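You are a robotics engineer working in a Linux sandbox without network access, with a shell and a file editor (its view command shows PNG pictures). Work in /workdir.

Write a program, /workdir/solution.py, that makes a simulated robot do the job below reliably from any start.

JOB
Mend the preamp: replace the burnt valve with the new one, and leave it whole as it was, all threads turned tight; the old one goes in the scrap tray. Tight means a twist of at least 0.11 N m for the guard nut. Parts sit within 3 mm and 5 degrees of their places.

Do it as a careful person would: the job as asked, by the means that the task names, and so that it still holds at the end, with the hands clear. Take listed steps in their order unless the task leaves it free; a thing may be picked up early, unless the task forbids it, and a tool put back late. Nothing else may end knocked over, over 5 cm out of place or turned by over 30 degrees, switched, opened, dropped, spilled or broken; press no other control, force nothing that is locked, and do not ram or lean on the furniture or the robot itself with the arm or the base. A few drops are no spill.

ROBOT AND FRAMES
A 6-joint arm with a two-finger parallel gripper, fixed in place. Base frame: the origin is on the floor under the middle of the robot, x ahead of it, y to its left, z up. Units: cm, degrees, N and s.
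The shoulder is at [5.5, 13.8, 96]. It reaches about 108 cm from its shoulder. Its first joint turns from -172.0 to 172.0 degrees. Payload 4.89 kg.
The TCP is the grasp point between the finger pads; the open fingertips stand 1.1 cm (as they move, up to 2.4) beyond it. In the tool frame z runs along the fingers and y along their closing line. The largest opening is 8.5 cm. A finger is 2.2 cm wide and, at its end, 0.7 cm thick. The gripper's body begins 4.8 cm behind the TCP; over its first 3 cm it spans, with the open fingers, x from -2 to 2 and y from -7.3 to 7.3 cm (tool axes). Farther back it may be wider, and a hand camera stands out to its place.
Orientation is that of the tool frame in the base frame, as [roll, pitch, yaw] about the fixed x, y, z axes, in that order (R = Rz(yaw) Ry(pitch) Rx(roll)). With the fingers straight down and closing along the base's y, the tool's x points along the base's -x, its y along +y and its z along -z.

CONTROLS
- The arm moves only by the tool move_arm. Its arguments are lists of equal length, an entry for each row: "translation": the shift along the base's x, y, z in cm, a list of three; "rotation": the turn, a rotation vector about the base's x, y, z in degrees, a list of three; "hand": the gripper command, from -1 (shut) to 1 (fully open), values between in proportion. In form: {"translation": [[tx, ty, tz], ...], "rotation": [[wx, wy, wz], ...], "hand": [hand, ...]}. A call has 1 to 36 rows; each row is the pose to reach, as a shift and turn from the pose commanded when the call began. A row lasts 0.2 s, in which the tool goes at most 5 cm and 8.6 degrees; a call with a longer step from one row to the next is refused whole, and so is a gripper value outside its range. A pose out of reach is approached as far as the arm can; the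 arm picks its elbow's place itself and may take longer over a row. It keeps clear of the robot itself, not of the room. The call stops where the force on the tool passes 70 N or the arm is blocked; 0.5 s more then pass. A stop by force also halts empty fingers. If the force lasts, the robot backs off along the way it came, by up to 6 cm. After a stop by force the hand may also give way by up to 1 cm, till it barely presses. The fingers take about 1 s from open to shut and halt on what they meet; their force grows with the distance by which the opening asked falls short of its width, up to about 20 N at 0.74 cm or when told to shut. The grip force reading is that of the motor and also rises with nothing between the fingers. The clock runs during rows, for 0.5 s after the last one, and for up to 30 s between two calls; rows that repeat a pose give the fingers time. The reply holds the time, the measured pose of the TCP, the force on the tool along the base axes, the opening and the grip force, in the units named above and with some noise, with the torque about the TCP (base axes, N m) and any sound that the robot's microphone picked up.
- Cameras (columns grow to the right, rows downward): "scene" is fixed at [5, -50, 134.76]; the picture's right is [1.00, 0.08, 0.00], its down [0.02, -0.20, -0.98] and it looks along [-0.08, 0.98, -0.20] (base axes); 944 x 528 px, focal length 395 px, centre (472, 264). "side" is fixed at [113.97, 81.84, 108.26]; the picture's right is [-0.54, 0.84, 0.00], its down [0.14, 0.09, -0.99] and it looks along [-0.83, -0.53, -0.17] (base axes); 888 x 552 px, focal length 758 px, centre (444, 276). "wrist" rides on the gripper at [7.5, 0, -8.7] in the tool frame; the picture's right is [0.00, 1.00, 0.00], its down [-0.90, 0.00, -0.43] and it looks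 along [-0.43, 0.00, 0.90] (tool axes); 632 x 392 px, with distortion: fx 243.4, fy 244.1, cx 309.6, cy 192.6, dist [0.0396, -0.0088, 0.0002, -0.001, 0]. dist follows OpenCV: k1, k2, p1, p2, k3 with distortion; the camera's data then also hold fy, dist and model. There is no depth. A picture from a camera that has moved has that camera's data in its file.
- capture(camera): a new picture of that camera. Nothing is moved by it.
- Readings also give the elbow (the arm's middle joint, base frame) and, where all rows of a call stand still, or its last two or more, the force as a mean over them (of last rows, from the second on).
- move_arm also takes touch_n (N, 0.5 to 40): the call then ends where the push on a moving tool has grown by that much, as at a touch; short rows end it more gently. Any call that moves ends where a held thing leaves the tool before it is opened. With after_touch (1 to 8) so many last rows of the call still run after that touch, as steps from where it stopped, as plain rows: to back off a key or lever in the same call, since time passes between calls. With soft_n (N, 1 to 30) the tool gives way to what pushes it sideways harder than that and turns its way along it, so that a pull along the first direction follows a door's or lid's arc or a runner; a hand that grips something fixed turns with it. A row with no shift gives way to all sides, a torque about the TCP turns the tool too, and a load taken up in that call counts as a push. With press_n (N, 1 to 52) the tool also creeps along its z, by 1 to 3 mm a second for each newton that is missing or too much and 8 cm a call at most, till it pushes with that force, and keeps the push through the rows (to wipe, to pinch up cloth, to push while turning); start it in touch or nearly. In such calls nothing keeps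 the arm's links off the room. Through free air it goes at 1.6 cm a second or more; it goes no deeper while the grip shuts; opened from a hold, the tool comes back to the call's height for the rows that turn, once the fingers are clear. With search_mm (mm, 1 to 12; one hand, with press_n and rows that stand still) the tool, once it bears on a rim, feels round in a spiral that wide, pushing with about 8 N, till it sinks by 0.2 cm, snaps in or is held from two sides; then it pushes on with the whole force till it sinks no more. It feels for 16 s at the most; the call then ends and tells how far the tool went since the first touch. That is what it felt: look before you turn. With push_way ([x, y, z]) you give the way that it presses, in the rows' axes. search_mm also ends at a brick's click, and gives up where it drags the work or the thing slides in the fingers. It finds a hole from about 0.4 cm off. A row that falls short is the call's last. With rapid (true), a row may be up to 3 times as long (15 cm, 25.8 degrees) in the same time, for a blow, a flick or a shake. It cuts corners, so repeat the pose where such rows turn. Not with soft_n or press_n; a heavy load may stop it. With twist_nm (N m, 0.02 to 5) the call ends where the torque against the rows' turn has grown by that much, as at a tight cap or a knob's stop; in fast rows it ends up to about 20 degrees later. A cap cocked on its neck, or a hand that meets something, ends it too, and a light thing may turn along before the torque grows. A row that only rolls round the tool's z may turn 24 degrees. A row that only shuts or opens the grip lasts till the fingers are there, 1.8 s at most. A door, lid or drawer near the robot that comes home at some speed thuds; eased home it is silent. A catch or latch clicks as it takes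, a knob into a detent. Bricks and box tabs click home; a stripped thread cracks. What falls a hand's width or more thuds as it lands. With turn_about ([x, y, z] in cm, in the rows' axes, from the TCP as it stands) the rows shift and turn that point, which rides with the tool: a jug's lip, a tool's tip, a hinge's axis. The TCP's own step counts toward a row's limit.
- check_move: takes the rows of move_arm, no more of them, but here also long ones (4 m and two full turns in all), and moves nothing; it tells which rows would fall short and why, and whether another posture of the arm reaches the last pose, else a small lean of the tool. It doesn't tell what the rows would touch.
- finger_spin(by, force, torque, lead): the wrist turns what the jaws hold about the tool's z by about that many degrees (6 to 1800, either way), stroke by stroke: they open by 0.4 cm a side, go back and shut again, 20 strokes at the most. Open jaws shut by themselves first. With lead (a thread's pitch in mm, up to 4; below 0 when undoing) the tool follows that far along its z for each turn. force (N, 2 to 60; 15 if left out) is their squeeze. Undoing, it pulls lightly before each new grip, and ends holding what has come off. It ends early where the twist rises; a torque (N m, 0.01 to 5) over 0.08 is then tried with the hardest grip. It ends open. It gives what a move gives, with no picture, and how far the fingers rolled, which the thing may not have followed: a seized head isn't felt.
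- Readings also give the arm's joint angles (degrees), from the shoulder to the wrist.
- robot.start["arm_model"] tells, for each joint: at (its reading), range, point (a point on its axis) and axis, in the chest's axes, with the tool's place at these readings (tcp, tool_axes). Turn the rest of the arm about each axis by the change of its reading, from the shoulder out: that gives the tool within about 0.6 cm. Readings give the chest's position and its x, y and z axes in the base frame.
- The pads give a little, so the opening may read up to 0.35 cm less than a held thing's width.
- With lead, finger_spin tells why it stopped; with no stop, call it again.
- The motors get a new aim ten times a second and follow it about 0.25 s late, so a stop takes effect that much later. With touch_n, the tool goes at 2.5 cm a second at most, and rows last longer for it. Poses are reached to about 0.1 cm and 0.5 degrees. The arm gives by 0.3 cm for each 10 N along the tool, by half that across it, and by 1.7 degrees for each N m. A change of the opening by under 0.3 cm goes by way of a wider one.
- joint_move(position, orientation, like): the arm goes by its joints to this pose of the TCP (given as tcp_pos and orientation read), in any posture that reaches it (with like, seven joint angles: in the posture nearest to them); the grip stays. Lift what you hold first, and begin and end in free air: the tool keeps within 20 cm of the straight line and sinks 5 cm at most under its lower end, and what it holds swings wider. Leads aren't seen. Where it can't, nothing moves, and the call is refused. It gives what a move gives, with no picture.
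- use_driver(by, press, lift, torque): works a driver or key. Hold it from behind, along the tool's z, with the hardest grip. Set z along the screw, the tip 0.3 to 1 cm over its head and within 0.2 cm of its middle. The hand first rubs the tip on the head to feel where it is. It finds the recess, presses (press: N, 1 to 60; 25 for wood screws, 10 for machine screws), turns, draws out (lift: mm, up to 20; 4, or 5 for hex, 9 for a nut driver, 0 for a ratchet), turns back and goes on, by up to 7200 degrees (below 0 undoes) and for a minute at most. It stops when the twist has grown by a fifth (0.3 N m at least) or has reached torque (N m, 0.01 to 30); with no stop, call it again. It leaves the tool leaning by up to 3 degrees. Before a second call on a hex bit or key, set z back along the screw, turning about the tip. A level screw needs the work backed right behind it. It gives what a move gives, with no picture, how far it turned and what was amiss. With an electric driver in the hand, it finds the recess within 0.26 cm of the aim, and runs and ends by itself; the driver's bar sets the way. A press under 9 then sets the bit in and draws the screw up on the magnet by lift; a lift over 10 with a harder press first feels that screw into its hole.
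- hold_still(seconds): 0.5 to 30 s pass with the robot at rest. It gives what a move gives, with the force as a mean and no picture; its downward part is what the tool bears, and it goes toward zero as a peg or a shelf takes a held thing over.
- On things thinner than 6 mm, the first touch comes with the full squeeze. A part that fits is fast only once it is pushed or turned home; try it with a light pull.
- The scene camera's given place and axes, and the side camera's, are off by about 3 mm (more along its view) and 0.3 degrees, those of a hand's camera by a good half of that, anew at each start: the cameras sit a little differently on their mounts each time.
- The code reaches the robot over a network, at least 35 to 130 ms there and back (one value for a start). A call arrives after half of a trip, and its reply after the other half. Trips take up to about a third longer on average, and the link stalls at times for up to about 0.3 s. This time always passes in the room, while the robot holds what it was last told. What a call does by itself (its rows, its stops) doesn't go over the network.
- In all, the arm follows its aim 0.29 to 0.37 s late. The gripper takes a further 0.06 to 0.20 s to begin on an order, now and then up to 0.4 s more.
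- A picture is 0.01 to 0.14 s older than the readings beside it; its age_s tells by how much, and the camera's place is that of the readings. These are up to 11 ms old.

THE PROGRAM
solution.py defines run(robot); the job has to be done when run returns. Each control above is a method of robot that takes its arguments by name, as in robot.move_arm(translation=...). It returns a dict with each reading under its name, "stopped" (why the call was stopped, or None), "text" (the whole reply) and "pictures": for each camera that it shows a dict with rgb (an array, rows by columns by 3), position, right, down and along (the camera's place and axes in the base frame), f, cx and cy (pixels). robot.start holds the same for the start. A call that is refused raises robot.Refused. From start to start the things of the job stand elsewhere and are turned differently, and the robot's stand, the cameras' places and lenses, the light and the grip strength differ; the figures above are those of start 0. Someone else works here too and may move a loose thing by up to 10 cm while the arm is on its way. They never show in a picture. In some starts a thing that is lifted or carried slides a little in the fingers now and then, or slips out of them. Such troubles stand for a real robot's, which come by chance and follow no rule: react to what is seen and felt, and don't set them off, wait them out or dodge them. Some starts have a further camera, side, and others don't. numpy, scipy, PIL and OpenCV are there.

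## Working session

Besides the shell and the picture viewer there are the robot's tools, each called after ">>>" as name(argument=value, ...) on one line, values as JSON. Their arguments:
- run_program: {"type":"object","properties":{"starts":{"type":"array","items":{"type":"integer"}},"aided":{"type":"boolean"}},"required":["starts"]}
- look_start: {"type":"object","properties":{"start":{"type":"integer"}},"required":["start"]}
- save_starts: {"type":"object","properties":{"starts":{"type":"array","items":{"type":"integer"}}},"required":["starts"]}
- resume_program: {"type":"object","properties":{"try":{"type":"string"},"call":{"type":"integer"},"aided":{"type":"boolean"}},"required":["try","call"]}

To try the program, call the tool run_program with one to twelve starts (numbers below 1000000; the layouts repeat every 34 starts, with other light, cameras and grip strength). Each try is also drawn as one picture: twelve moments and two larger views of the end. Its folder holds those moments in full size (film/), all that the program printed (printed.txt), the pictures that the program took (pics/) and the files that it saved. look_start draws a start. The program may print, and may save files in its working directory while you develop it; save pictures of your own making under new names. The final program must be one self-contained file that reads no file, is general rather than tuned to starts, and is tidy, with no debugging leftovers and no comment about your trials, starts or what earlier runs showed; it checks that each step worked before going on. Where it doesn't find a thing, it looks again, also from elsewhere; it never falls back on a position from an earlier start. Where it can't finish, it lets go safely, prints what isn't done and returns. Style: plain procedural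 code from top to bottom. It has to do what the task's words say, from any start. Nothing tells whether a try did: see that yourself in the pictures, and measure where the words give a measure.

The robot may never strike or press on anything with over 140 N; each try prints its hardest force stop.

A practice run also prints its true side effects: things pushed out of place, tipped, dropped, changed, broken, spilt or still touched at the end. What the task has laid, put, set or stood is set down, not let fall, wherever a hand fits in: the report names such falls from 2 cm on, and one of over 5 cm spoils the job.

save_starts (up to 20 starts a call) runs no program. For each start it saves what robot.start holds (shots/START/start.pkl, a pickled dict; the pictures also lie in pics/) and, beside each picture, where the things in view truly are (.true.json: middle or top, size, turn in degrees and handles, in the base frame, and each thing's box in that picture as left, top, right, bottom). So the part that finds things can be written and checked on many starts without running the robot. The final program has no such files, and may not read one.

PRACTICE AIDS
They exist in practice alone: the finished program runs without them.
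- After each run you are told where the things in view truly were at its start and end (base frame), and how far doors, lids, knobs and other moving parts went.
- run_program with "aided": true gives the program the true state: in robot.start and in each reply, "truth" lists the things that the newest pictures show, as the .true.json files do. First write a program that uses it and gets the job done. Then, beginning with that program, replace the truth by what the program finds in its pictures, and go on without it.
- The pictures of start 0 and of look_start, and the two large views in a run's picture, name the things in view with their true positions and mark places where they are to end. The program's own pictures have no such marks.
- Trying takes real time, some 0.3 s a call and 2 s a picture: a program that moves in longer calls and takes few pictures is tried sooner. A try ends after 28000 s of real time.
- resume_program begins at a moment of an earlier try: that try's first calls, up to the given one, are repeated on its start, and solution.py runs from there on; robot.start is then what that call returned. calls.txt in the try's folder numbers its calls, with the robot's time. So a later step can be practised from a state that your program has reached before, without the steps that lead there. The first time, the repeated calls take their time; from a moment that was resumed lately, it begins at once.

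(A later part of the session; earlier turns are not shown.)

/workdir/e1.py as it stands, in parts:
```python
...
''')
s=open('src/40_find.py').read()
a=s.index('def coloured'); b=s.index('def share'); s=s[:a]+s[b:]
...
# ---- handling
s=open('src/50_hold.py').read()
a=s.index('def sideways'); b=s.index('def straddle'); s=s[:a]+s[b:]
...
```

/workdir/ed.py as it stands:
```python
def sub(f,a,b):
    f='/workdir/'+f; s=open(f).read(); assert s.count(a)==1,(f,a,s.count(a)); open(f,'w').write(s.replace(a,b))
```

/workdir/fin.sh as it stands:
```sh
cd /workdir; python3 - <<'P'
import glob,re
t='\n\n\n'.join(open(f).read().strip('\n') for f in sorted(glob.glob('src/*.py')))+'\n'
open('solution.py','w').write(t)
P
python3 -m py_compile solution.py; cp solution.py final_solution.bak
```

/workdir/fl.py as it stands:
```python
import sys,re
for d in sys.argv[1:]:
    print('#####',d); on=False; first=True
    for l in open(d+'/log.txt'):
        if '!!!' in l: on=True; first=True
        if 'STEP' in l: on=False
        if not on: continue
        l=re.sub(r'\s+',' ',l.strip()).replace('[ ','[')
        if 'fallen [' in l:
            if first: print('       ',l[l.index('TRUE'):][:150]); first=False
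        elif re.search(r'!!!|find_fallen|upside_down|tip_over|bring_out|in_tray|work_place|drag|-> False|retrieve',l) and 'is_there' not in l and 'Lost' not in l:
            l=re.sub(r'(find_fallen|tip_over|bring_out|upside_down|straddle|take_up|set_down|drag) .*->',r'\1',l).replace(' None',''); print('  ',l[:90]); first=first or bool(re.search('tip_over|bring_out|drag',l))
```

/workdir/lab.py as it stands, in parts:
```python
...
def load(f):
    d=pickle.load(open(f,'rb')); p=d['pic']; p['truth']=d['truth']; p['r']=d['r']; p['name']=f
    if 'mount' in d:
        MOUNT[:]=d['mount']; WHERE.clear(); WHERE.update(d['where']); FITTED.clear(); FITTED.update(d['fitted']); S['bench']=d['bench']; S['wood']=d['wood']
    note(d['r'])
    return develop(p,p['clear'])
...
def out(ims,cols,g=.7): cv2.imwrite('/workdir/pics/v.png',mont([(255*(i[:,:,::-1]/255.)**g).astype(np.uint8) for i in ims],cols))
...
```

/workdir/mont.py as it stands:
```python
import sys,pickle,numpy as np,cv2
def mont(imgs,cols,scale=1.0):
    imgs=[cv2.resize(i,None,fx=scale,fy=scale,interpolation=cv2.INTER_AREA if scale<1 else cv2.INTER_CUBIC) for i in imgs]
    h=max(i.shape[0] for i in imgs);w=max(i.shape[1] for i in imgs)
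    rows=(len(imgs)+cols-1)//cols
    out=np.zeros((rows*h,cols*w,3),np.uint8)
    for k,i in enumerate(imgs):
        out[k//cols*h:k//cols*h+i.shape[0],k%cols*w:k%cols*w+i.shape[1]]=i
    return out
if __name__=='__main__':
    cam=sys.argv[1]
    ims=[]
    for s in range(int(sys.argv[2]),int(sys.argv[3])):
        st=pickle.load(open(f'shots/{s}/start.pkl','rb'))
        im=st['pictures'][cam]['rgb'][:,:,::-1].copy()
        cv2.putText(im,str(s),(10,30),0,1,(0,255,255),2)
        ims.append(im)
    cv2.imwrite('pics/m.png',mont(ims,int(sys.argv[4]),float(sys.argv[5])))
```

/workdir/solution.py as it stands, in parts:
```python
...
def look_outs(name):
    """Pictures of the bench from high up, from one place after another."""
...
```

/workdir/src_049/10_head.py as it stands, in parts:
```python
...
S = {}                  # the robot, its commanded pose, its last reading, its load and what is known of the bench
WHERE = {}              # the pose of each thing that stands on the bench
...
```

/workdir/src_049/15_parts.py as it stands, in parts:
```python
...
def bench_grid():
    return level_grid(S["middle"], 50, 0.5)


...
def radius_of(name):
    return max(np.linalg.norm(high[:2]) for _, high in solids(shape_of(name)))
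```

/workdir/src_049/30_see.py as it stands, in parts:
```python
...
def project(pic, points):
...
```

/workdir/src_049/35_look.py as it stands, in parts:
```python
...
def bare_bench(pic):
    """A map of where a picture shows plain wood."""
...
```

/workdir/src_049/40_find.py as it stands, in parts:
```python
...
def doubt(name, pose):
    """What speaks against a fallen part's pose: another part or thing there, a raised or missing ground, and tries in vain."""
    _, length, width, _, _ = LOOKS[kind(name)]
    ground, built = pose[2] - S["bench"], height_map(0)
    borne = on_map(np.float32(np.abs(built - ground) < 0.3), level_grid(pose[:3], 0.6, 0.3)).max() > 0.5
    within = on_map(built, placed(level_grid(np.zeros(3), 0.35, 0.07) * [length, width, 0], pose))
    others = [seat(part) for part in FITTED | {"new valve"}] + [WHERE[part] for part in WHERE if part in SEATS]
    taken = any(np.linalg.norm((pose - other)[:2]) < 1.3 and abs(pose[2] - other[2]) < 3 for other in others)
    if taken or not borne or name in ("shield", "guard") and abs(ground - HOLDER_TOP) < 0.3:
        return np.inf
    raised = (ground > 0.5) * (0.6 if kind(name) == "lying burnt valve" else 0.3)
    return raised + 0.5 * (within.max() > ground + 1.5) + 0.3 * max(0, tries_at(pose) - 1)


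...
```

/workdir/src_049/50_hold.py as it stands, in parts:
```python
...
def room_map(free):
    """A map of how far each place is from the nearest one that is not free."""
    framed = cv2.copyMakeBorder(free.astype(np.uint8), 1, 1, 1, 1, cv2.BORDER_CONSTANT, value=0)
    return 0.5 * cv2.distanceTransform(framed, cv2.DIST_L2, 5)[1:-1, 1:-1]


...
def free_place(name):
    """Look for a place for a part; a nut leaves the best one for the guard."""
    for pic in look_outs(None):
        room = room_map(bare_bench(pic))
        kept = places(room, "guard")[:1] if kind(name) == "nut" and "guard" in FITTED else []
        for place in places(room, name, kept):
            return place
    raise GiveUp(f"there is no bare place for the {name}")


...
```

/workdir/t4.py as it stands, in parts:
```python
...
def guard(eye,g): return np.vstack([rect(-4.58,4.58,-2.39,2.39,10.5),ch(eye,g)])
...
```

>>> run_program(starts=[20,21,22,23,24,25,26,27,28,29,30,31], aided=true)

```text
start 20: the program ran to its end; ended at 1779 s after 706 calls; force stops 0; side effects: pa shield on the floor; picture: runs/051_start20/film.png
truly, at the start (base frame, cm): valve preamp middle [68.7, 52.1, 81.6], turned -34.0 degrees; valve shield middle [71.8, 50.5, 82.8], turned -34.0 degrees; valve guard middle [71.8, 50.5, 83.2], turned -34.0 degrees; new valve middle [84.7, 39.2, 79.2], turned -11.0 degrees; guard nut middle [68.8, 52.5, 87.1], turned -34.0 degrees; guard nut middle [74.8, 48.5, 87.1], turned -34.0 degrees; scrap top [61.6, 69.6, 76.4], turned -35.0 degrees
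truly, at the end (base frame, cm): valve preamp middle [68.7, 52.1, 81.6], turned -34.0 degrees; valve shield middle [46.9, 49.4, 1.5], turned -177.0 degrees; valve guard middle [77.6, 37.0, 79.3], turned -34.0 degrees; new valve middle [71.8, 50.5, 82.7], turned 104.0 degrees; guard nut middle [51.0, 62.8, 76.6], turned 97.0 degrees; guard nut middle [88.7, 26.0, 76.6], turned 115.0 degrees; burnt valve middle [61.5, 69.3, 77.4], turned -30.0 degrees; scrap top [61.6, 69.6, 76.4], turned -35.0 degrees; valve holder middle [85.1, 41.4, 76.6], turned -11.0 degrees; tool drawer middle [80.9, 50.5, 62.3], slid to 0.0 (shut 0.0, open 32.0); scrap tray middle [61.6, 69.6, 77.1], turned -35.0 degrees
truly, parts that move: tool drawer slides from 0 (shut) to 320 (open) mm: 0 at the start, 0 to 0 on the way, 0 at the end
Stopped: the shield was not found after it fell. Not done: put on the shield; put on the guard; put on the inner nut; put on the outer nut.
t 1778.8 real 1722

start 21: the program ran to its end; ended at 1289 s after 476 calls; force stops 0; side effects: none; picture: runs/051_start21/film.png
truly, at the start (base frame, cm): valve preamp middle [61.2, 53.5, 81.6], turned -60.0 degrees; valve shield middle [63.3, 50.6, 82.8], turned -60.0 degrees; valve guard middle [63.3, 50.6, 83.2], turned -60.0 degrees; new valve middle [78.4, 41.4, 79.2], turned -59.0 degrees; guard nut middle [61.5, 53.8, 87.1], turned -60.0 degrees; guard nut middle [65.2, 47.5, 87.1], turned -60.0 degrees; scrap top [78.7, 61.6, 76.4], turned 51.0 degrees
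truly, at the end (base frame, cm): valve preamp middle [61.2, 53.5, 81.6], turned -60.0 degrees; valve shield middle [63.4, 50.7, 82.8], turned -58.0 degrees; valve guard middle [63.3, 50.7, 83.2], turned -59.0 degrees; new valve middle [63.3, 50.6, 82.7], turned 123.0 degrees; guard nut middle [69.4, 38.2, 76.6], turned 49.0 degrees; guard nut middle [79.9, 27.7, 76.6], turned 90.0 degrees; burnt valve middle [77.8, 60.7, 79.0], turned -120.0 degrees; scrap top [78.7, 61.6, 76.4], turned 51.0 degrees; valve holder middle [80.3, 42.6, 76.6], turned -59.0 degrees; scrap tray middle [78.7, 61.6, 77.1], turned 51.0 degrees; pliers middle [70.5, 81.3, 76.8], turned -17.0 degrees; tool drawer middle [73.9, 50.6, 62.3], slid to 0.0 (shut 0.0, open 32.0)
truly, parts that move: tool drawer slides from 0 (shut) to 320 (open) mm: 0 at the start, 0 to 0 on the way, 0 at the end; heat knob turns from 0 (shut) to 270 (open) degrees: 0 at the start, 0 to 0 on the way, 0 at the end; cleaning cupboard door turns from 0 (shut) to 100 (open) degrees: 0 at the start, 0 to 0 on the way, 0 at the end; lead drawer slides from 0 (shut) to 320 (open) mm: 0 at the start, 0 to 0 on the way, 0 at the end
Stopped: test over. Not done: put on the inner nut; put on the outer nut.
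t 1289.0 real 1338

start 22: the program ran to its end; ended at 1509 s after 519 calls; force stops 0; side effects: pa shield on the floor; picture: runs/051_start22/film.png
truly, at the start (base frame, cm): valve preamp middle [73.7, 34.8, 81.6], turned -55.0 degrees; valve shield middle [76.0, 32.1, 82.8], turned -55.0 degrees; valve guard middle [76.0, 32.1, 83.2], turned -55.0 degrees; new valve middle [86.6, 41.8, 79.2], turned -64.0 degrees; guard nut middle [74.0, 35.1, 87.1], turned -55.0 degrees; guard nut middle [78.1, 29.2, 87.1], turned -55.0 degrees; scrap top [75.7, 57.0, 76.4], turned 177.0 degrees
truly, at the end (base frame, cm): 
truly, parts that move: tool drawer slides from 0 (shut) to 320 (open) mm: 0 at the start, 0 to 0 on the way, 0 at the end; cleaning cupboard door turns from 0 (shut) to 100 (open) degrees: 0 at the start, 0 to 0 on the way, 0 at the end
Stopped: the shield was not found after it fell. Not done: take off the shield; take off the burnt valve; put on the new valve; put on the shield; put on the guard; put on the inner nut; put on the outer nut.
t 1508.7 real 1625

start 23: the program ran to its end; ended at 2177 s after 936 calls; force stops 0; side effects: none; picture: runs/051_start23/film.png
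truly, at the start (base frame, cm): valve preamp middle [76.5, 36.7, 81.6], turned -53.0 degrees; valve shield middle [78.9, 34.2, 82.8], turned -53.0 degrees; valve guard middle [78.9, 34.2, 83.2], turned -53.0 degrees; new valve middle [88.4, 20.9, 79.2], turned -19.0 degrees; guard nut middle [76.7, 37.0, 87.1], turned -53.0 degrees; guard nut middle [81.0, 31.3, 87.1], turned -53.0 degrees; scrap top [62.8, 50.7, 76.4], turned -21.0 degrees
truly, at the end (base frame, cm): valve preamp middle [76.5, 36.7, 81.6], turned -54.0 degrees; valve shield middle [75.8, 22.0, 78.9], turned 143.0 degrees; valve guard middle [92.7, 10.1, 79.3], turned -122.0 degrees; new valve middle [78.9, 34.1, 82.7], turned -46.0 degrees; guard nut middle [64.4, 34.1, 76.6], turned 86.0 degrees; guard nut middle [72.0, 26.7, 76.6], turned -32.0 degrees; burnt valve middle [62.7, 50.6, 79.0], turned -54.0 degrees; scrap top [62.8, 50.7, 76.4], turned -21.0 degrees; valve holder middle [89.2, 24.0, 76.6], turned -21.0 degrees; scrap tray middle [62.8, 50.7, 77.1], turned -21.0 degrees; pliers middle [81.2, 63.6, 76.8], turned -17.0 degrees; tool drawer middle [84.5, 32.9, 62.3], slid to 0.0 (shut 0.0, open 32.0); open pedal shell middle [102.2, 59.1, 77.8], turned -69.0 degrees
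truly, parts that move: tool drawer slides from 0 (shut) to 320 (open) mm: 0 at the start, 0 to 0 on the way, 0 at the end; heat knob turns from 0 (shut) to 270 (open) degrees: 0 at the start, 0 to 0 on the way, 0 at the end; cleaning cupboard door turns from 0 (shut) to 100 (open) degrees: 0 at the start, 0 to 0 on the way, 0 at the end
Stopped: test over. Not done: put on the shield; put on the guard; put on the inner nut; put on the outer nut.
t 2176.6 real 2300

start 24: the program ran to its end; ended at 1848 s after 768 calls; force stops 0; side effects: none; picture: runs/051_start24/film.png
truly, at the start (base frame, cm): valve preamp middle [81.5, 42.7, 81.6], turned -39.0 degrees; valve shield middle [84.5, 40.8, 82.8], turned -39.0 degrees; valve guard middle [84.5, 40.8, 83.2], turned -39.0 degrees; new valve middle [85.6, 24.2, 79.2], turned -22.0 degrees; guard nut middle [81.7, 43.1, 87.1], turned -39.0 degrees; guard nut middle [87.3, 38.5, 87.1], turned -39.0 degrees; scrap top [71.3, 60.5, 76.4], turned -46.0 degrees
truly, at the end (base frame, cm): valve preamp middle [81.5, 42.7, 81.6], turned -39.0 degrees; valve shield middle [84.5, 40.8, 82.8], turned 35.0 degrees; valve guard middle [84.5, 40.8, 83.2], turned -39.0 degrees; new valve middle [84.5, 40.8, 82.7], turned -38.0 degrees; guard nut middle [71.3, 35.9, 76.6], turned 105.0 degrees; guard nut middle [79.5, 31.8, 76.6], turned 150.0 degrees; burnt valve middle [71.9, 59.8, 79.0], turned -39.0 degrees; scrap top [71.3, 60.5, 76.4], turned -46.0 degrees; valve holder middle [86.4, 26.3, 76.6], turned -22.0 degrees; scrap tray middle [71.3, 60.5, 77.1], turned -46.0 degrees; pliers middle [84.7, 67.1, 76.8], turned -17.0 degrees; open pedal shell middle [105.7, 62.6, 77.8], turned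 -69.0 degrees; tool drawer middle [88.0, 36.4, 62.3], slid to 0.0 (shut 0.0, open 32.0)
truly, parts that move: tool drawer slides from 0 (shut) to 320 (open) mm: 0 at the start, 0 to 0 on the way, 0 at the end; cleaning cupboard door turns from 0 (shut) to 100 (open) degrees: 0 at the start, 0 to 0 on the way, 0 at the end
Stopped: test over. Not done: put on the inner nut; put on the outer nut.
t 1848.2 real 1902

start 25: the program ran to its end; ended at 1211 s after 411 calls; force stops 0; side effects: none; picture: runs/051_start25/film.png
truly, at the start (base frame, cm): valve preamp middle [69.0, 50.0, 81.6], turned -17.0 degrees; valve shield middle [72.4, 49.3, 82.8], turned -17.0 degrees; valve guard middle [72.4, 49.3, 83.2], turned -17.0 degrees; new valve middle [80.8, 37.9, 79.2], turned -42.0 degrees; guard nut middle [69.0, 50.4, 87.1], turned -17.0 degrees; guard nut middle [75.8, 48.3, 87.1], turned -17.0 degrees; scrap top [54.7, 65.8, 76.4], turned -62.0 degrees
truly, at the end (base frame, cm): valve preamp middle [69.0, 50.0, 81.6], turned -17.0 degrees; valve shield middle [64.7, 51.6, 87.0], turned -17.0 degrees; valve guard middle [88.9, 24.3, 79.3], turned -17.0 degrees; new valve middle [80.8, 37.9, 79.2], turned -42.0 degrees; guard nut middle [73.3, 33.8, 76.6], turned 133.0 degrees; guard nut middle [67.8, 38.8, 76.6], turned 115.0 degrees; burnt valve middle [72.4, 49.3, 82.7], turned -17.0 degrees; scrap top [54.7, 65.8, 76.4], turned -62.0 degrees; scrap tray middle [54.7, 65.8, 77.1], turned -62.0 degrees; valve holder middle [82.3, 39.5, 76.6], turned -42.0 degrees; pliers middle [74.1, 77.7, 76.8], turned -17.0 degrees
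truly, parts that move: tool drawer slides from 0 (shut) to 320 (open) mm: 0 at the start, 0 to 0 on the way, 0 at the end; heat knob turns from 0 (shut) to 270 (open) degrees: 0 at the start, 0 to 0 on the way, 0 at the end; cleaning cupboard door turns from 0 (shut) to 100 (open) degrees: 0 at the start, 0 to 0 on the way, 0 at the end
Stopped: the shield was not found after it fell. Not done: take off the shield; take off the burnt valve; put on the new valve; put on the shield; put on the guard; put on the inner nut; put on the outer nut.
t 1211.0 real 1280

start 26: the program ran to its end; ended at 1674 s after 681 calls; force stops 0; side effects: none; picture: runs/051_start26/film.png
truly, at the start (base frame, cm): valve preamp middle [72.6, 41.4, 81.6], turned -20.0 degrees; valve shield middle [76.0, 40.6, 82.8], turned -20.0 degrees; valve guard middle [76.0, 40.6, 83.2], turned -20.0 degrees; new valve middle [83.4, 30.5, 79.2], turned -66.0 degrees; guard nut middle [72.6, 41.8, 87.1], turned -20.0 degrees; guard nut middle [79.4, 39.3, 87.1], turned -20.0 degrees; scrap top [63.8, 58.5, 76.4], turned -67.0 degrees
truly, at the end (base frame, cm): valve preamp middle [72.6, 41.4, 81.6], turned -20.0 degrees; valve shield middle [76.0, 40.5, 82.8], turned 175.0 degrees; valve guard middle [75.9, 40.6, 83.2], turned -19.0 degrees; new valve middle [76.0, 40.5, 82.7], turned -73.0 degrees; guard nut middle [69.5, 30.0, 76.6], turned 127.0 degrees; guard nut middle [55.2, 47.2, 76.6], turned -85.0 degrees; burnt valve middle [63.7, 58.4, 79.0], turned -28.0 degrees; scrap top [63.8, 58.5, 76.4], turned -67.0 degrees; valve holder middle [85.4, 31.4, 76.6], turned -66.0 degrees; scrap tray middle [63.8, 58.5, 77.1], turned -67.0 degrees; pliers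 middle [77.6, 67.2, 76.8], turned -17.0 degrees; open pedal shell middle [98.6, 62.6, 77.8], turned -69.0 degrees; tool drawer middle [80.9, 36.4, 62.3], slid to 0.0 (shut 0.0, open 32.0)
truly, parts that move: tool drawer slides from 0 (shut) to 320 (open) mm: 0 at the start, 0 to 0 on the way, 0 at the end; heat knob turns from 0 (shut) to 270 (open) degrees: 0 at the start, 0 to 0 on the way, 0 at the end; cleaning cupboard door turns from 0 (shut) to 100 (open) degrees: 0 at the start, 0 to 0 on the way, 0 at the end
Stopped: test over. Not done: put on the inner nut; put on the outer nut.
t 1674.4 real 1715

start 27: the program ran to its end; ended at 1760 s after 592 calls; force stops 0; side effects: pa shield on the floor; picture: runs/051_start27/film.png
truly, at the start (base frame, cm): valve preamp middle [75.2, 40.5, 81.6], turned -82.0 degrees; valve shield middle [76.0, 37.1, 82.8], turned -82.0 degrees; valve guard middle [76.0, 37.1, 83.2], turned -82.0 degrees; new valve middle [92.8, 37.4, 79.2], turned -43.0 degrees; guard nut middle [75.5, 40.7, 87.1], turned -82.0 degrees; guard nut middle [76.5, 33.6, 87.1], turned -82.0 degrees; scrap top [63.1, 59.4, 76.4], turned -81.0 degrees
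truly, at the end (base frame, cm): valve preamp middle [75.1, 40.5, 81.6], turned -82.0 degrees; valve shield middle [51.5, 3.3, 2.9], turned 55.0 degrees; valve guard middle [90.1, 22.1, 79.3], turned -82.0 degrees; new valve middle [92.8, 37.3, 79.2], turned -44.0 degrees; guard nut middle [68.5, 40.3, 76.6], turned 43.0 degrees; guard nut middle [61.0, 46.2, 76.6], turned 60.0 degrees; burnt valve middle [76.0, 37.1, 82.7], turned -82.0 degrees; scrap top [63.1, 59.4, 76.4], turned -81.0 degrees; scrap tray middle [63.1, 59.4, 77.1], turned -81.0 degrees; pliers middle [81.2, 70.7, 76.8], turned -17.0 degrees; valve holder middle [94.3, 39.0, 76.6], turned -43.0 degrees; open pedal shell middle [102.2, 66.1, 77.8], turned -69.0 degrees
truly, parts that move: tool drawer slides from 0 (shut) to 320 (open) mm: 0 at the start, 0 to 0 on the way, 0 at the end
Stopped: the shield was not found after it fell. Not done: take off the shield; take off the burnt valve; put on the new valve; put on the shield; put on the guard; put on the inner nut; put on the outer nut.
t 1759.9 real 1758

start 28: the program ran to its end; ended at 1119 s after 429 calls; force stops 0; side effects: none; picture: runs/051_start28/film.png
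truly, at the start (base frame, cm): valve preamp middle [75.4, 48.5, 81.6], turned -60.0 degrees; valve shield middle [77.5, 45.6, 82.8], turned -60.0 degrees; valve guard middle [77.5, 45.6, 83.2], turned -60.0 degrees; new valve middle [86.1, 36.3, 79.2], turned -62.0 degrees; guard nut middle [75.7, 48.7, 87.1], turned -60.0 degrees; guard nut middle [79.3, 42.5, 87.1], turned -60.0 degrees; scrap top [67.0, 67.1, 76.4], turned -61.0 degrees
truly, at the end (base frame, cm): valve preamp middle [75.4, 48.5, 81.6], turned -60.0 degrees; valve shield middle [77.4, 45.6, 82.8], turned -43.0 degrees; valve guard middle [77.6, 45.7, 83.2], turned -60.0 degrees; new valve middle [77.5, 45.6, 82.7], turned -62.0 degrees; guard nut middle [58.9, 55.2, 76.6], turned 133.0 degrees; guard nut middle [64.6, 48.1, 76.6], turned -40.0 degrees; burnt valve middle [66.8, 67.2, 79.0], turned -74.0 degrees; scrap top [67.0, 67.1, 76.4], turned -61.0 degrees; valve holder middle [88.1, 37.3, 76.6], turned -62.0 degrees; scrap tray middle [67.0, 67.1, 77.1], turned -61.0 degrees; pliers middle [81.2, 77.7, 76.8], turned -17.0 degrees; tool drawer middle [84.5, 47.0, 62.3], slid to 0.0 (shut 0.0, open 32.0)
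truly, parts that move: tool drawer slides from 0 (shut) to 320 (open) mm: 0 at the start, 0 to 0 on the way, 0 at the end; cleaning cupboard door turns from 0 (shut) to 100 (open) degrees: 0 at the start, 0 to 0 on the way, 0 at the end
Stopped: test over. Not done: put on the inner nut; put on the outer nut.
t 1119.1 real 1204

start 29: the program ran to its end; ended at 1243 s after 468 calls; force stops 0; side effects: none; picture: runs/051_start29/film.png
truly, at the start (base frame, cm): valve preamp middle [69.7, 41.8, 81.6], turned -71.0 degrees; valve shield middle [71.2, 38.6, 82.8], turned -71.0 degrees; valve guard middle [71.2, 38.6, 83.2], turned -71.0 degrees; new valve middle [85.8, 36.4, 79.2], turned -49.0 degrees; guard nut middle [70.1, 42.0, 87.1], turned -71.0 degrees; guard nut middle [72.4, 35.2, 87.1], turned -71.0 degrees; scrap top [60.6, 64.7, 76.4], turned -37.0 degrees; scrap tray middle [60.6, 64.7, 77.1], turned -37.0 degrees
truly, at the end (base frame, cm): valve preamp middle [69.7, 41.7, 81.6], turned -72.0 degrees; valve shield middle [71.2, 38.6, 82.8], turned -67.0 degrees; valve guard middle [71.2, 38.6, 83.2], turned -72.0 degrees; new valve middle [71.2, 38.5, 82.7], turned -42.0 degrees; guard nut middle [82.6, 22.5, 76.6], turned 68.0 degrees; guard nut middle [75.1, 24.9, 76.6], turned 53.0 degrees; burnt valve middle [60.4, 64.6, 79.0], turned -72.0 degrees; scrap top [60.6, 64.7, 76.4], turned -37.0 degrees; valve holder middle [87.5, 37.9, 76.6], turned -49.0 degrees; scrap tray middle [60.6, 64.7, 77.1], turned -37.0 degrees; pliers middle [74.1, 70.7, 76.8], turned -17.0 degrees; tool drawer middle [77.4, 39.9, 62.3], slid to 0.0 (shut 0.0, open 32.0)
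truly, parts that move: tool drawer slides from 0 (shut) to 320 (open) mm: 0 at the start, 0 to 0 on the way, 0 at the end; cleaning cupboard door turns from 0 (shut) to 100 (open) degrees: 0 at the start, 0 to 0 on the way, 0 at the end
Stopped: test over. Not done: put on the inner nut; put on the outer nut.
t 1242.6 real 1282

start 30: the program ran to its end; ended at 1230 s after 493 calls; force stops 0; side effects: none; picture: runs/051_start30/film.png
truly, at the start (base frame, cm): valve preamp middle [66.7, 54.6, 81.6], turned -39.0 degrees; valve shield middle [69.7, 52.7, 82.8], turned -39.0 degrees; valve guard middle [69.7, 52.7, 83.2], turned -39.0 degrees; new valve middle [65.4, 34.6, 79.2], turned -55.0 degrees; guard nut middle [66.9, 55.0, 87.1], turned -39.0 degrees; guard nut middle [72.5, 50.5, 87.1], turned -39.0 degrees; scrap top [49.3, 66.5, 76.4], turned -58.0 degrees
truly, at the end (base frame, cm): valve preamp middle [66.7, 54.6, 81.6], turned -39.0 degrees; valve shield middle [69.7, 52.7, 82.8], turned -143.0 degrees; valve guard middle [69.8, 52.8, 83.2], turned -39.0 degrees; new valve middle [69.7, 52.7, 82.7], turned -54.0 degrees; guard nut middle [77.8, 41.3, 76.6], turned 92.0 degrees; guard nut middle [55.6, 46.4, 76.6], turned 102.0 degrees; burnt valve middle [49.2, 66.4, 79.0], turned -39.0 degrees; scrap top [49.3, 66.5, 76.4], turned -58.0 degrees; valve holder middle [67.3, 35.8, 76.6], turned -54.0 degrees; scrap tray middle [49.3, 66.5, 77.1], turned -58.0 degrees; pliers middle [67.0, 77.7, 76.8], turned -17.0 degrees; open pedal shell middle [88.0, 73.2, 77.8], turned -69.0 degrees; tool drawer middle [70.3, 47.0, 62.3], slid to 0.0 (shut 0.0, open 32.0); pedal circuit board middle [100.1, 64.7, 77.0],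 turned -41.0 degrees
truly, parts that move: tool drawer slides from 0 (shut) to 320 (open) mm: 0 at the start, 0 to 0 on the way, 0 at the end; heat knob turns from 0 (shut) to 270 (open) degrees: 0 at the start, 0 to 0 on the way, 0 at the end; cleaning cupboard door turns from 0 (shut) to 100 (open) degrees: 0 at the start, 0 to 0 on the way, 0 at the end
Stopped: test over. Not done: put on the inner nut; put on the outer nut.
t 1230.3 real 1322

start 31: the program ran to its end; ended at 1579 s after 613 calls; force stops 0; side effects: none; picture: runs/051_start31/film.png
truly, at the start (base frame, cm): valve preamp middle [70.4, 51.6, 81.6], turned -13.0 degrees; valve shield middle [73.9, 51.3, 82.8], turned -13.0 degrees; valve guard middle [73.9, 51.3, 83.2], turned -13.0 degrees; new valve middle [69.6, 31.5, 79.2], turned -63.0 degrees; guard nut middle [70.4, 52.1, 87.1], turned -13.0 degrees; guard nut middle [77.4, 50.4, 87.1], turned -13.0 degrees; scrap top [53.5, 59.5, 76.4], turned -38.0 degrees; scrap tray middle [53.5, 59.5, 77.1], turned -38.0 degrees
truly, at the end (base frame, cm): valve preamp middle [70.4, 51.6, 81.6], turned -13.0 degrees; valve shield middle [74.0, 51.2, 82.8], turned -156.0 degrees; valve guard middle [73.9, 51.3, 83.2], turned -13.0 degrees; new valve middle [73.9, 51.2, 82.7], turned 133.0 degrees; guard nut middle [81.4, 38.8, 76.6], turned 133.0 degrees; guard nut middle [59.0, 41.2, 76.6], turned 131.0 degrees; burnt valve middle [53.4, 59.4, 79.0], turned -13.0 degrees; scrap top [53.5, 59.5, 76.4], turned -38.0 degrees; valve holder middle [71.6, 32.4, 76.6], turned -63.0 degrees; scrap tray middle [53.5, 59.5, 77.1], turned -38.0 degrees; pliers middle [70.5, 74.2, 76.8], turned -17.0 degrees; open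 pedal shell middle [91.5, 69.7, 77.8], turned -69.0 degrees; pedal circuit board middle [103.6, 61.2, 77.0], turned -41.0 degrees; tool drawer middle [73.9, 43.5, 62.3], slid to 0.0 (shut 0.0, open 32.0)
truly, parts that move: tool drawer slides from 0 (shut) to 320 (open) mm: 0 at the start, 0 to 0 on the way, 0 at the end; cleaning cupboard door turns from 0 (shut) to 100 (open) degrees: 0 at the start, 0 to 0 on the way, 0 at the end; heat knob turns from 0 (shut) to 270 (open) degrees: 0 at the start, 0 to 0 on the way, 0 at the end; lead drawer slides from 0 (shut) to 320 (open) mm: 0 at the start, 0 to 0 on the way, 0 at the end
Stopped: test over. Not done: put on the inner nut; put on the outer nut.
t 1578.7 real 1584
```

```bash
cd /workdir && cp solution_046.bak solution.py; for d in runs/051_*; do echo -n "${d#runs/051_}: "; grep -E 'DROP|held thing left|retrieve .*-> None|free_place shield' $d/log.txt | sed -E 's/ +/ /g; s/ [0-9.]+ retrieve.*/ok/; s/ [0-9.]+ !!! DROP//; s/.*held thing left.*/SLIP/; s/ [0-9.]+ free_place shield ->/P/' | tr '\n' ' '; echo; done; python3 fl.py runs/051_start{20,22,27} | grep -v "^  *[0-9.]* \(work_place\|in_tray\)" | cut -c1-110 | head -90
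```

```text
start20:  inner nut at [-24.14 -1.17 2.79] ok  guard at [14.7 -9.29 9.66] ok P [45.78 65.02 76. ]  burnt valve at [-5.21 2.64 13.43] ok  new valve at [-0.08 0.04 13.41] ok  shield at [-2.94 -0.35 13.55] P [45.78 65.02 76. ] P [53.28 57.52 76. ] P [53.28 57.52 76. ] 
start21:  guard at [-1.85 -0.74 13.87] ok P [88.39 21.19 75.96]  shield at [ 9.69 1.68 10.43] ok  new valve at [11.96 6.45 4.98] ok  shield at [-0.05 -0.02 12.31] P [87.39 21.69 75.96] ok  guard at [ 0.01 -0.07 13.47] ok 
start22:  outer nut at [ 8.53 0.98 11.5 ] ok  inner nut at [ 2.35 0.9 13.48] ok P [58.47 47.16 75.99]  shield at [-7.48 -1.81 13.89] P [58.47 47.16 75.99] P [58.47 47.16 75.99] 
start23:  inner nut at [ 0.28 -2.82 12.91] ok  guard at [21.86 -2.92 8. ] ok P [58.33 41.67 75.98]  shield at [-5.06 -3.21 13.61] ok  burnt valve at [-17.21 -2.14 9.58] ok ok  new valve at [11.09 2.11 6.01] ok ok 
start24:  outer nut at [ 0.27 -4.19 12.8 ] ok  inner nut at [ -6.95 -12.05 3.95] ok P [65.5 39.33 75.99]  shield at [-6.83 -6.79 11.09] ok  new valve at [ 0.1 -0.03 12.21] ok  shield at [ 0.07 -0.08 13.35] P [74. 30.83 75.99] ok 
start25: P [50.33 55.81 75.98]  shield at [-10.93 -0.21 13.92] P [50.33 55.81 75.98] P [50.33 55.31 75.98] 
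start26:  outer nut at [ 1.85 -3.55 13.45] ok P [48.55 50.99 75.99]  shield at [-13.7 0.29 13.93] SLIP ok  new valve at [ 0.06 -0.05 12.33] ok  shield at [-1.03 0.02 13.51] P [48.55 50.99 75.99] ok  guard at [ 11.32 -10.71 4.45] ok 
start27:  inner nut at [-5.47 -8.41 8.88] ok P [81.01 23.54 75.98]  shield at [11.22 2.44 7.43] P [80.51 24.04 75.98] P [80.51 23.54 75.98] 
start28:  inner nut at [ 1.33 -0.05 13.64] ok P [53.56 62.09 75.99]  shield at [-13.32 -6.15 11.37] ok  shield at [-14.33 -6.7 9.69] ok 
start29:  outer nut at [-12.61 -13.67 3.94] ok P [57.71 42.51 75.98]  burnt valve at [-7.78 -0.36 13.83] ok  shield at [-0.01 -0.12 13.51] P [57.71 42.51 75.98] ok 
start30: P [48.69 53.3 75.99]  shield at [-1.55 -1.23 13.52] P [48.69 53.3 75.99] P [48.69 53.3 75.99] SLIP ok  shield at [-0.01 -0.04 13.48] P [48.69 53.3 75.99] ok  guard at [16.87 -9.84 3.27] ok 
start31: P [52.47 47.75 75.98]  shield at [-0.03 0.01 10.96] P [52.47 47.75 75.98] ok  burnt valve at [ 0.02 0.01 13.87] ok  new valve at [ 0.08 0.05 13.22] ok  shield at [-3.67 -1.54 13.47] P [52.47 47.25 75.98] ok 
##### runs/051_start20
   534.5 !!! DROP inner nut at [-24.14 -1.17 2.79]
        TRUE [([51.0, 62.8, 76.6], 97.0, 0)]
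   543.7 find_fallen [51.02 62.81 76. 180.6 ]
   543.7 retrieve inner nut [51.15 63.15 82.45 180.6 ] ->
   577.9 !!! GiveUp there is no bare place for the guard
   639.4 !!! DROP guard at [14.7 -9.29 9.66]
        TRUE [([77.6, 37.0, 79.3], -34.0, 0)]
   659.1 upside_down False
   659.1 find_fallen [77.58 37.12 76. -34.38]
   659.1 retrieve guard [78.63 34.53 91.6 -34.2 ] ->
   736.4 !!! DROP burnt valve at [-5.21 2.64 13.43]
        TRUE [([76.0, 63.8, 77.1], -31.0, 90)]
   748.7 find_fallen [76.16 64.15 76. -120.72]
   784.2 bring_out
   784.2 retrieve burnt valve [69. 55.6 95.39 -34.4 ] ->
   825.4 !!! DROP new valve at [-0.08 0.04 13.41]
   848.9 take_up False
        TRUE [([74.3, 46.0, 80.9], 31.0, 91)]
   853.7 find_fallen [74.37 45.92 79.9 -58.67]
   897.6 bring_out
        TRUE [([52.8, 58.0, 77.0], -14.0, 90)]
   902.6 find_fallen [52.86 58.23 76. -104.62]
   941.3 tip_over
        TRUE [([52.9, 58.3, 78.6], -162.0, 0)]
   946.7 find_fallen [52.84 58.48 76. 75.38]
   946.7 retrieve new valve [71.8 50.57 95.28 -34.4 ] ->
   1109.8 !!! DROP shield at [-2.94 -0.35 13.55]
   1135.3 take_up False
        TRUE [([46.9, 49.4, 1.5], -177.0, 90)]
   1337.2 !!! GiveUp the shield was not found after it fell
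   1362.3 take_up False
        TRUE [([46.9, 49.4, 1.5], -177.0, 90)]
   1553.0 !!! GiveUp the shield was not found after it fell
   1581.5 take_up False
        TRUE [([46.9, 49.4, 1.5], -177.0, 90)]
   1774.1 !!! GiveUp the shield was not found after it fell
##### runs/051_start22
   293.2 !!! DROP outer nut at [8.53 0.98 11.5 ]
        TRUE [([74.0, 35.1, 87.1], -55.0, 0), ([78.8, 26.8, 76.6], 84.0, 0)]
   301.2 find_fallen [78.65 27.17 75.99 123.77]
   333.3 drag
   333.3 bring_out
        TRUE [([74.0, 35.1, 87.1], -55.0, 0), ([78.8, 26.8, 76.6], 84.0, 0)]
   339.1 find_fallen [78.74 26.99 75.99 106.33]
   358.9 drag
   358.9 bring_out
        TRUE [([74.0, 35.1, 87.1], -55.0, 0), ([79.6, 25.9, 76.8], 35.0, 90)]
   364.8 find_fallen [79.54 26.01 75.99 127.65]
   383.3 drag
        TRUE []
   389.2 find_fallen [80.35 24.77 75.99 127.65]
   389.2 retrieve outer nut [81.72 25.75 91.13 162. ] ->
   623.6 !!! DROP inner nut at [2.35 0.9 13.48]
        TRUE []
   631.4 find_fallen [75.94 33.05 86.49 166.1 ]
   684.5 bring_out
        TRUE []
   690.3 find_fallen [87.47 20.76 75.99 -114.94]
   690.3 retrieve inner nut [78.04 30.75 93.05 166.1 ] ->
   781.0 !!! DROP shield at [-7.48 -1.81 13.89]
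        TRUE []
   931.3 upside_down True
   931.3 find_fallen [85.18 41.56 75.99 -55. ]
   961.0 take_up False
   961.0 bring_out
        TRUE []
   1129.4 !!! GiveUp the shield was not found after it fell
   1156.2 take_up False
        TRUE []
   1323.6 !!! GiveUp the shield was not found after it fell
   1349.6 take_up False
        TRUE []
   1503.9 !!! GiveUp the shield was not found after it fell
##### runs/051_start27
   550.9 !!! DROP inner nut at [-5.47 -8.41 8.88]
        TRUE [([68.5, 40.3, 76.6], 43.0, 0), ([61.0, 46.2, 76.6], 60.0, 0)]
   560.1 find_fallen [68.45 40.23 75.98 150.7 ]
   560.1 retrieve inner nut [66.95 41.28 88.53 150.7 ] ->
   651.5 !!! DROP shield at [11.22 2.44 7.43]
        TRUE []
   838.3 find_fallen [89.07 25.83 75.98 -172.13]
   859.1 straddle False
   859.1 bring_out
        TRUE []
   1052.9 !!! GiveUp the shield was not found after it fell
   1079.5 take_up False
        TRUE []
   1168.9 upside_down True
   1168.9 find_fallen [91.98 36.23 75.98 -82.01]
```

```bash
cd /workdir && grep -h DROP runs/051*/log.txt | awk '{print $4,$5}' | sed 's/ at//' | sort | uniq -c; cat lab.py | head -40; python3 - <<'E'
import glob,re,collections
C=collections.defaultdict(collections.Counter)
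for f in sorted(glob.glob('runs/04[3459]*/log.txt')+glob.glob('runs/05*/log.txt')):
    n=0
    for l in open(f):
        if re.search(r'pic \d+_None',l): n+=1
        elif 'free_place' in l or 'no bare place' in l:
            k=re.search('nut|guard|shield|valve',l).group(0); C[k][n+('no bare' in l)]+=1
            if n>2: print(f,l.strip(),n)
            n=0
        elif 'work_place' in l or 'STEP' in l: n=0
print({k:dict(v) for k,v in C.items()})
E
```

```text
      4 burnt valve
      6 guard
      6 inner nut
      6 new valve
      4 outer nut
     18 shield
import pickle,glob,numpy as np,cv2,time
np.set_printoptions(precision=3,suppress=True,linewidth=170)
for f in sorted(glob.glob('/workdir/src/*.py')): exec(compile(open(f).read().replace('    met, lengthwise = weight','    S["dbg"] = found, left; met, lengthwise = weight'),f,'exec'),globals())
from mont import mont
S.update(base=np.array([5.98,0,95.99]),span=81.704,side=13.4,wrist=10.0,hand=24.2,load=None,stocked=True,loose=False,bias=0)
def load(f):
    d=pickle.load(open(f,'rb')); p=d['pic']; p['truth']=d['truth']; p['r']=d['r']; p['name']=f
    if 'mount' in d:
        MOUNT[:]=d['mount']; WHERE.clear(); WHERE.update(d['where']); FITTED.clear(); FITTED.update(d['fitted']); S['bench']=d['bench']; S['wood']=d['wood']
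    note(d['r'])
    return develop(p,p['clear'])
def T(p,name): return [t for t in p['truth'] if t['name']==name]
def out(ims,cols,g=.7): cv2.imwrite('/workdir/pics/v.png',mont([(255*(i[:,:,::-1]/255.)**g).astype(np.uint8) for i in ims],cols))
def draw(pose,size=300,txt=''):
    found,left=S['dbg']; ims=[]
    for p,pts,uv,n,w in found:
        q=project(p,placed(pts,pose)); c=(q.max(0)+q.min(0))/2; h=np.abs(q-c).max()*1.15+10; o=c-h; s=size/h/2
        im=cv2.warpAffine(p['rgb'],np.array([[s,0,-o[0]*s],[0,s,-o[1]*s]]),(size,size),flags=cv2.INTER_CUBIC)
        for a,b,ww in zip(q,uv,w):
            cv2.circle(im,tuple(((a-o)*s*16).astype(int)),16,(0,255,0) if ww>.3 and np.linalg.norm(a-b)<.5 else (255,0,0) if ww>.3 else (0,0,255),-1,cv2.LINE_AA,4)
        cv2.putText(im,txt,(3,14),0,.45,(255,255,0),1); ims.append(im)
    return ims
runs/044_start146/log.txt 1198.3 !!! GiveUp there is no bare place for the guard 6
runs/044_start146/log.txt 1239.6 !!! GiveUp there is no bare place for the guard 6
runs/044_start146/log.txt 1280.7 !!! GiveUp there is no bare place for the guard 6
runs/049_start20/log.txt 741.4   free_place guard -> [50.78 64.52 76.  ] 5
runs/049_start20/log.txt 1037.3   free_place guard -> [50.78 64.52 76.  ] 5
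runs/051_start20/log.txt 577.9 !!! GiveUp there is no bare place for the guard 6
runs/051_start20/log.txt 605.3 free_place guard -> [80.28 31.02 76.  ] 6
{'nut': {1: 136}, 'guard': {1: 105, 2: 3, 7: 4, 5: 2, 6: 1}, 'shield': {1: 68}, 'valve': {1: 5}}
```

```bash
cd /workdir && grep -n "None\b.*$" runs/049_start20/log.txt | grep "pic" | awk '{printf "%s:%s ", $2,$4}'; echo; grep free_place runs/049_start20/log.txt; cat > t60.py <<'E'
from lab import *
import sys
ims=[]
for f in sys.argv[1:]:
    p=load(f); S['middle']=WHERE['preamp'][:3]
    b=bare_bench(p); room=room_map(b); g=bench_grid()
    reach=np.linalg.norm((g-S['base'])[...,:2],axis=2)
    print(f,(room*((reach>45)&(reach<87))).max(), radius_of('guard'))
    im=p['rgb'].copy()
    for u,v in project(p,g[b>0]).astype(int):
        if 0<=u<632 and 0<=v<392: im[v,u]=(0,255,0)
    for u,v in project(p,g[abs(reach-87)<.2]).astype(int):
        if 0<=u<632 and 0<=v<392: cv2.circle(im,(int(u),int(v)),1,(255,0,0),-1)
    ims.append(im)
out(ims,2)
E
python3 t60.py $(ls runs/049_start20/*None.pkl | sed -n '1p;4,8p')
```

```text
73.9:014_None 316.6:018_None 586.6:024_None 725.5:033_None 729.2:034_None 734.1:035_None 737.9:036_None 741.4:037_None 889.0:050_None 1021.4:059_None 1025.1:060_None 1030.1:061_None 1033.8:062_None 1037.3:063_None 1165.2:072_None 
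   73.9 free_place outer nut -> [88.78 25.52 76.  ]
  316.6 free_place inner nut -> [70.28 40.02 76.  ]
  586.6   free_place guard -> [50.78 65.02 76.  ]
  741.4   free_place guard -> [50.78 64.52 76.  ]
  889.0   free_place guard -> [50.78 65.02 76.  ]
 1037.3   free_place guard -> [50.78 64.52 76.  ]
 1165.2   free_place guard -> [50.78 65.02 76.  ]
runs/049_start20/014_None.pkl 7.0 5.188448708429139
runs/049_start20/033_None.pkl 5.5999994 5.188448708429139
runs/049_start20/034_None.pkl 5.5999994 5.188448708429139
runs/049_start20/035_None.pkl 5.4922495 5.188448708429139
runs/049_start20/036_None.pkl 5.3953495 5.188448708429139
runs/049_start20/037_None.pkl 5.6968994 5.188448708429139
```

View /workdir/pics/v.png

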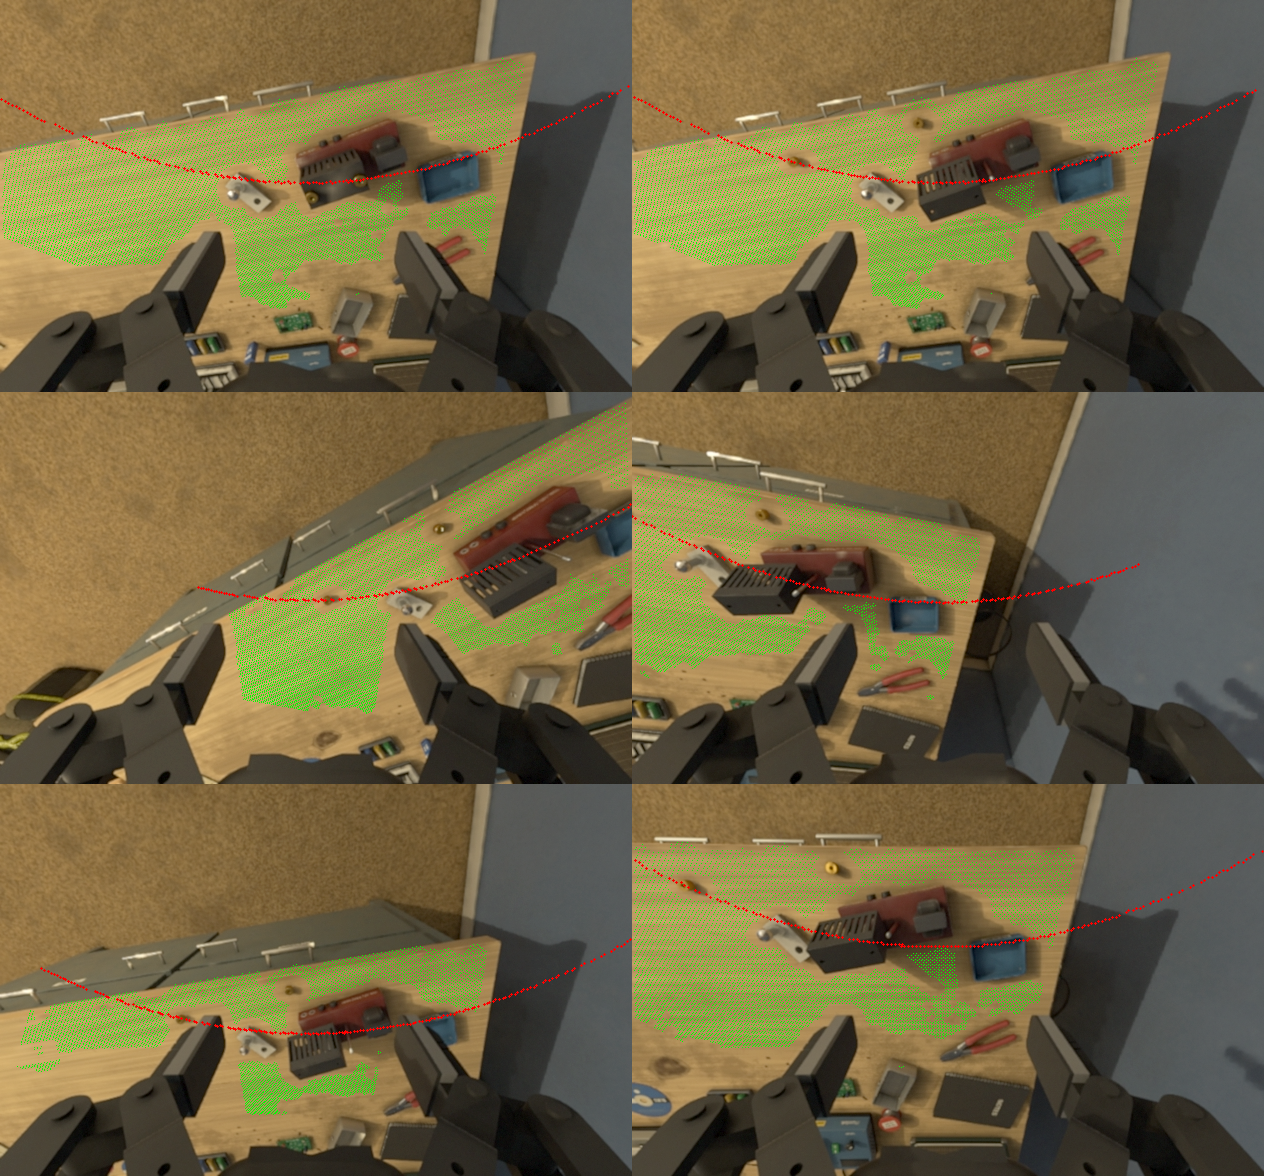

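```bash
cd /workdir && python3 - <<'E'
from ed import sub
sub('src/50_hold.py','''    """Look for a place for a part; a nut leaves the best one for the guard."""
    for pic in look_outs(None):
        room = room_map(bare_bench(pic))
''','''    """Look for a place for a part, asking a little less room with each look; a nut leaves the best one for the guard."""
    for looks, pic in enumerate(look_outs(None)):
        room = room_map(bare_bench(pic)) + 0.2 * looks
''')
sub('src/40_find.py','''    taken = any(np.linalg.norm((pose - other)[:2]) < 1.3 and abs(pose[2] - other[2]) < 3 for other in others)
''','''    taken = any(np.linalg.norm((pose - other)[:2]) < 1.3 and abs(pose[2] - other[2]) < 3 for other in others)
    taken = taken or S["stocked"] and name != "new valve" and np.linalg.norm((pose - WHERE["holder"])[:2]) < 1.8
''')
E
./fin.sh; python3 -m pyflakes solution.py 2>&1 | head; diff solution_046.bak solution.py; ls runs shots 2>/dev/null | sed 's/.*start//' | grep -E '^[0-9]+$' | sort -nu | tr '\n' ' '
```

```text
python3.13: No module named pyflakes
794a795
>     taken = taken or S["stocked"] and name != "new valve" and np.linalg.norm((pose - WHERE["holder"])[:2]) < 1.8
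981,982c982,986
< def straddle(name, foot, yaw, lean):
<     """Bring the open fingers down on both sides of a part; whether the way was free."""
---
> def straddle(name, foot, yaw, lean, cocked=False):
>     """Bring the open fingers down on both sides of a part; whether the way was free.
> 
>     For a part that may sit cocked they open wider, and if need be come down to one side of it or the other.
>     """
984,987c988,993
<     travel(p, R)
<     fingers(PARTS[kind(name)]["width"] + 2)
<     if descend(p + 0.3 * UP):
<         VAIN.append(foot)
---
>     for aside in (0, 1.3, -1.3) if cocked else (0,):
>         travel(p + aside * R[:, 1], R)
>         fingers(PARTS[kind(name)]["width"] + (3.7 if cocked else 2))
>         if not descend(p + aside * R[:, 1] + 0.3 * UP) and not (aside and move(p + 0.3 * UP, step=0.2, touch_n=4)):
>             settle(p, R)
>             return True
989,991c995,996
<         return False
<     settle(p, R)
<     return True
---
>     VAIN.append(foot)
>     return False
1068,1070c1073,1075
<     """Look for a place for a part; a nut leaves the best one for the guard."""
<     for pic in look_outs(None):
<         room = room_map(bare_bench(pic))
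---
>     """Look for a place for a part, asking a little less room with each look; a nut leaves the best one for the guard."""
>     for looks, pic in enumerate(look_outs(None)):
>         room = room_map(bare_bench(pic)) + 0.2 * looks
1287c1292
< def grip_on_seat(name, stations=()):
---
> def grip_on_seat(name, stations=(), cocked=False):
1290c1295
<     return straddle(name, seat(name), yaw, lean) and take_up(name, seat(name), lean)
---
>     return straddle(name, seat(name), yaw, lean, cocked) and take_up(name, seat(name), lean)
1436,1438c1441,1443
< def retrieve(name):
<     """Find a part that has left the fingers, and stand it upright on the bench; the burnt valve goes in the tray."""
<     spot, goal = WHERE.pop(name, np.r_[measured()[0], heading()[0]]), None
---
> def retrieve(name, spot):
>     """Find a part that was lost near a spot, and stand it upright on the bench; the burnt valve goes in the tray."""
>     spot, goal = WHERE.pop(name, spot), None
1443c1448
<         if grip_on_seat(name, [(place, any_yaw(0))]):
---
>         if grip_on_seat(name, [(place, any_yaw(0))], cocked=name == "guard"):
1476c1481
<     lost, setbacks = None, 0
---
>     lost, spot, setbacks = None, None, 0
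1483c1488
<                 retrieve(lost)
---
>                 retrieve(lost, spot)
1487c1492
<             lost = str(part)
---
>             lost, spot = str(part), np.r_[measured()[0], heading()[0]]
1489c1494
<             setbacks += 1
---
>             spot, setbacks = seat(lost or name), setbacks + 1
0 1 2 3 4 5 6 7 8 9 10 11 12 13 14 15 16 17 18 19 20 21 22 23 24 25 26 27 28 29 30 31 36 41 43 46 49 69 70 71 72 73 74 75 76 78 81 83 85 102 103 104 105 106 107 108 109 110 111 112 113 114 115 116 117 118 119 120 121 138 139 140 141 142 143 144 145 146 147 148 149 150 151 152 153 154 155 170 171 172 173 174 175 181 185 
```

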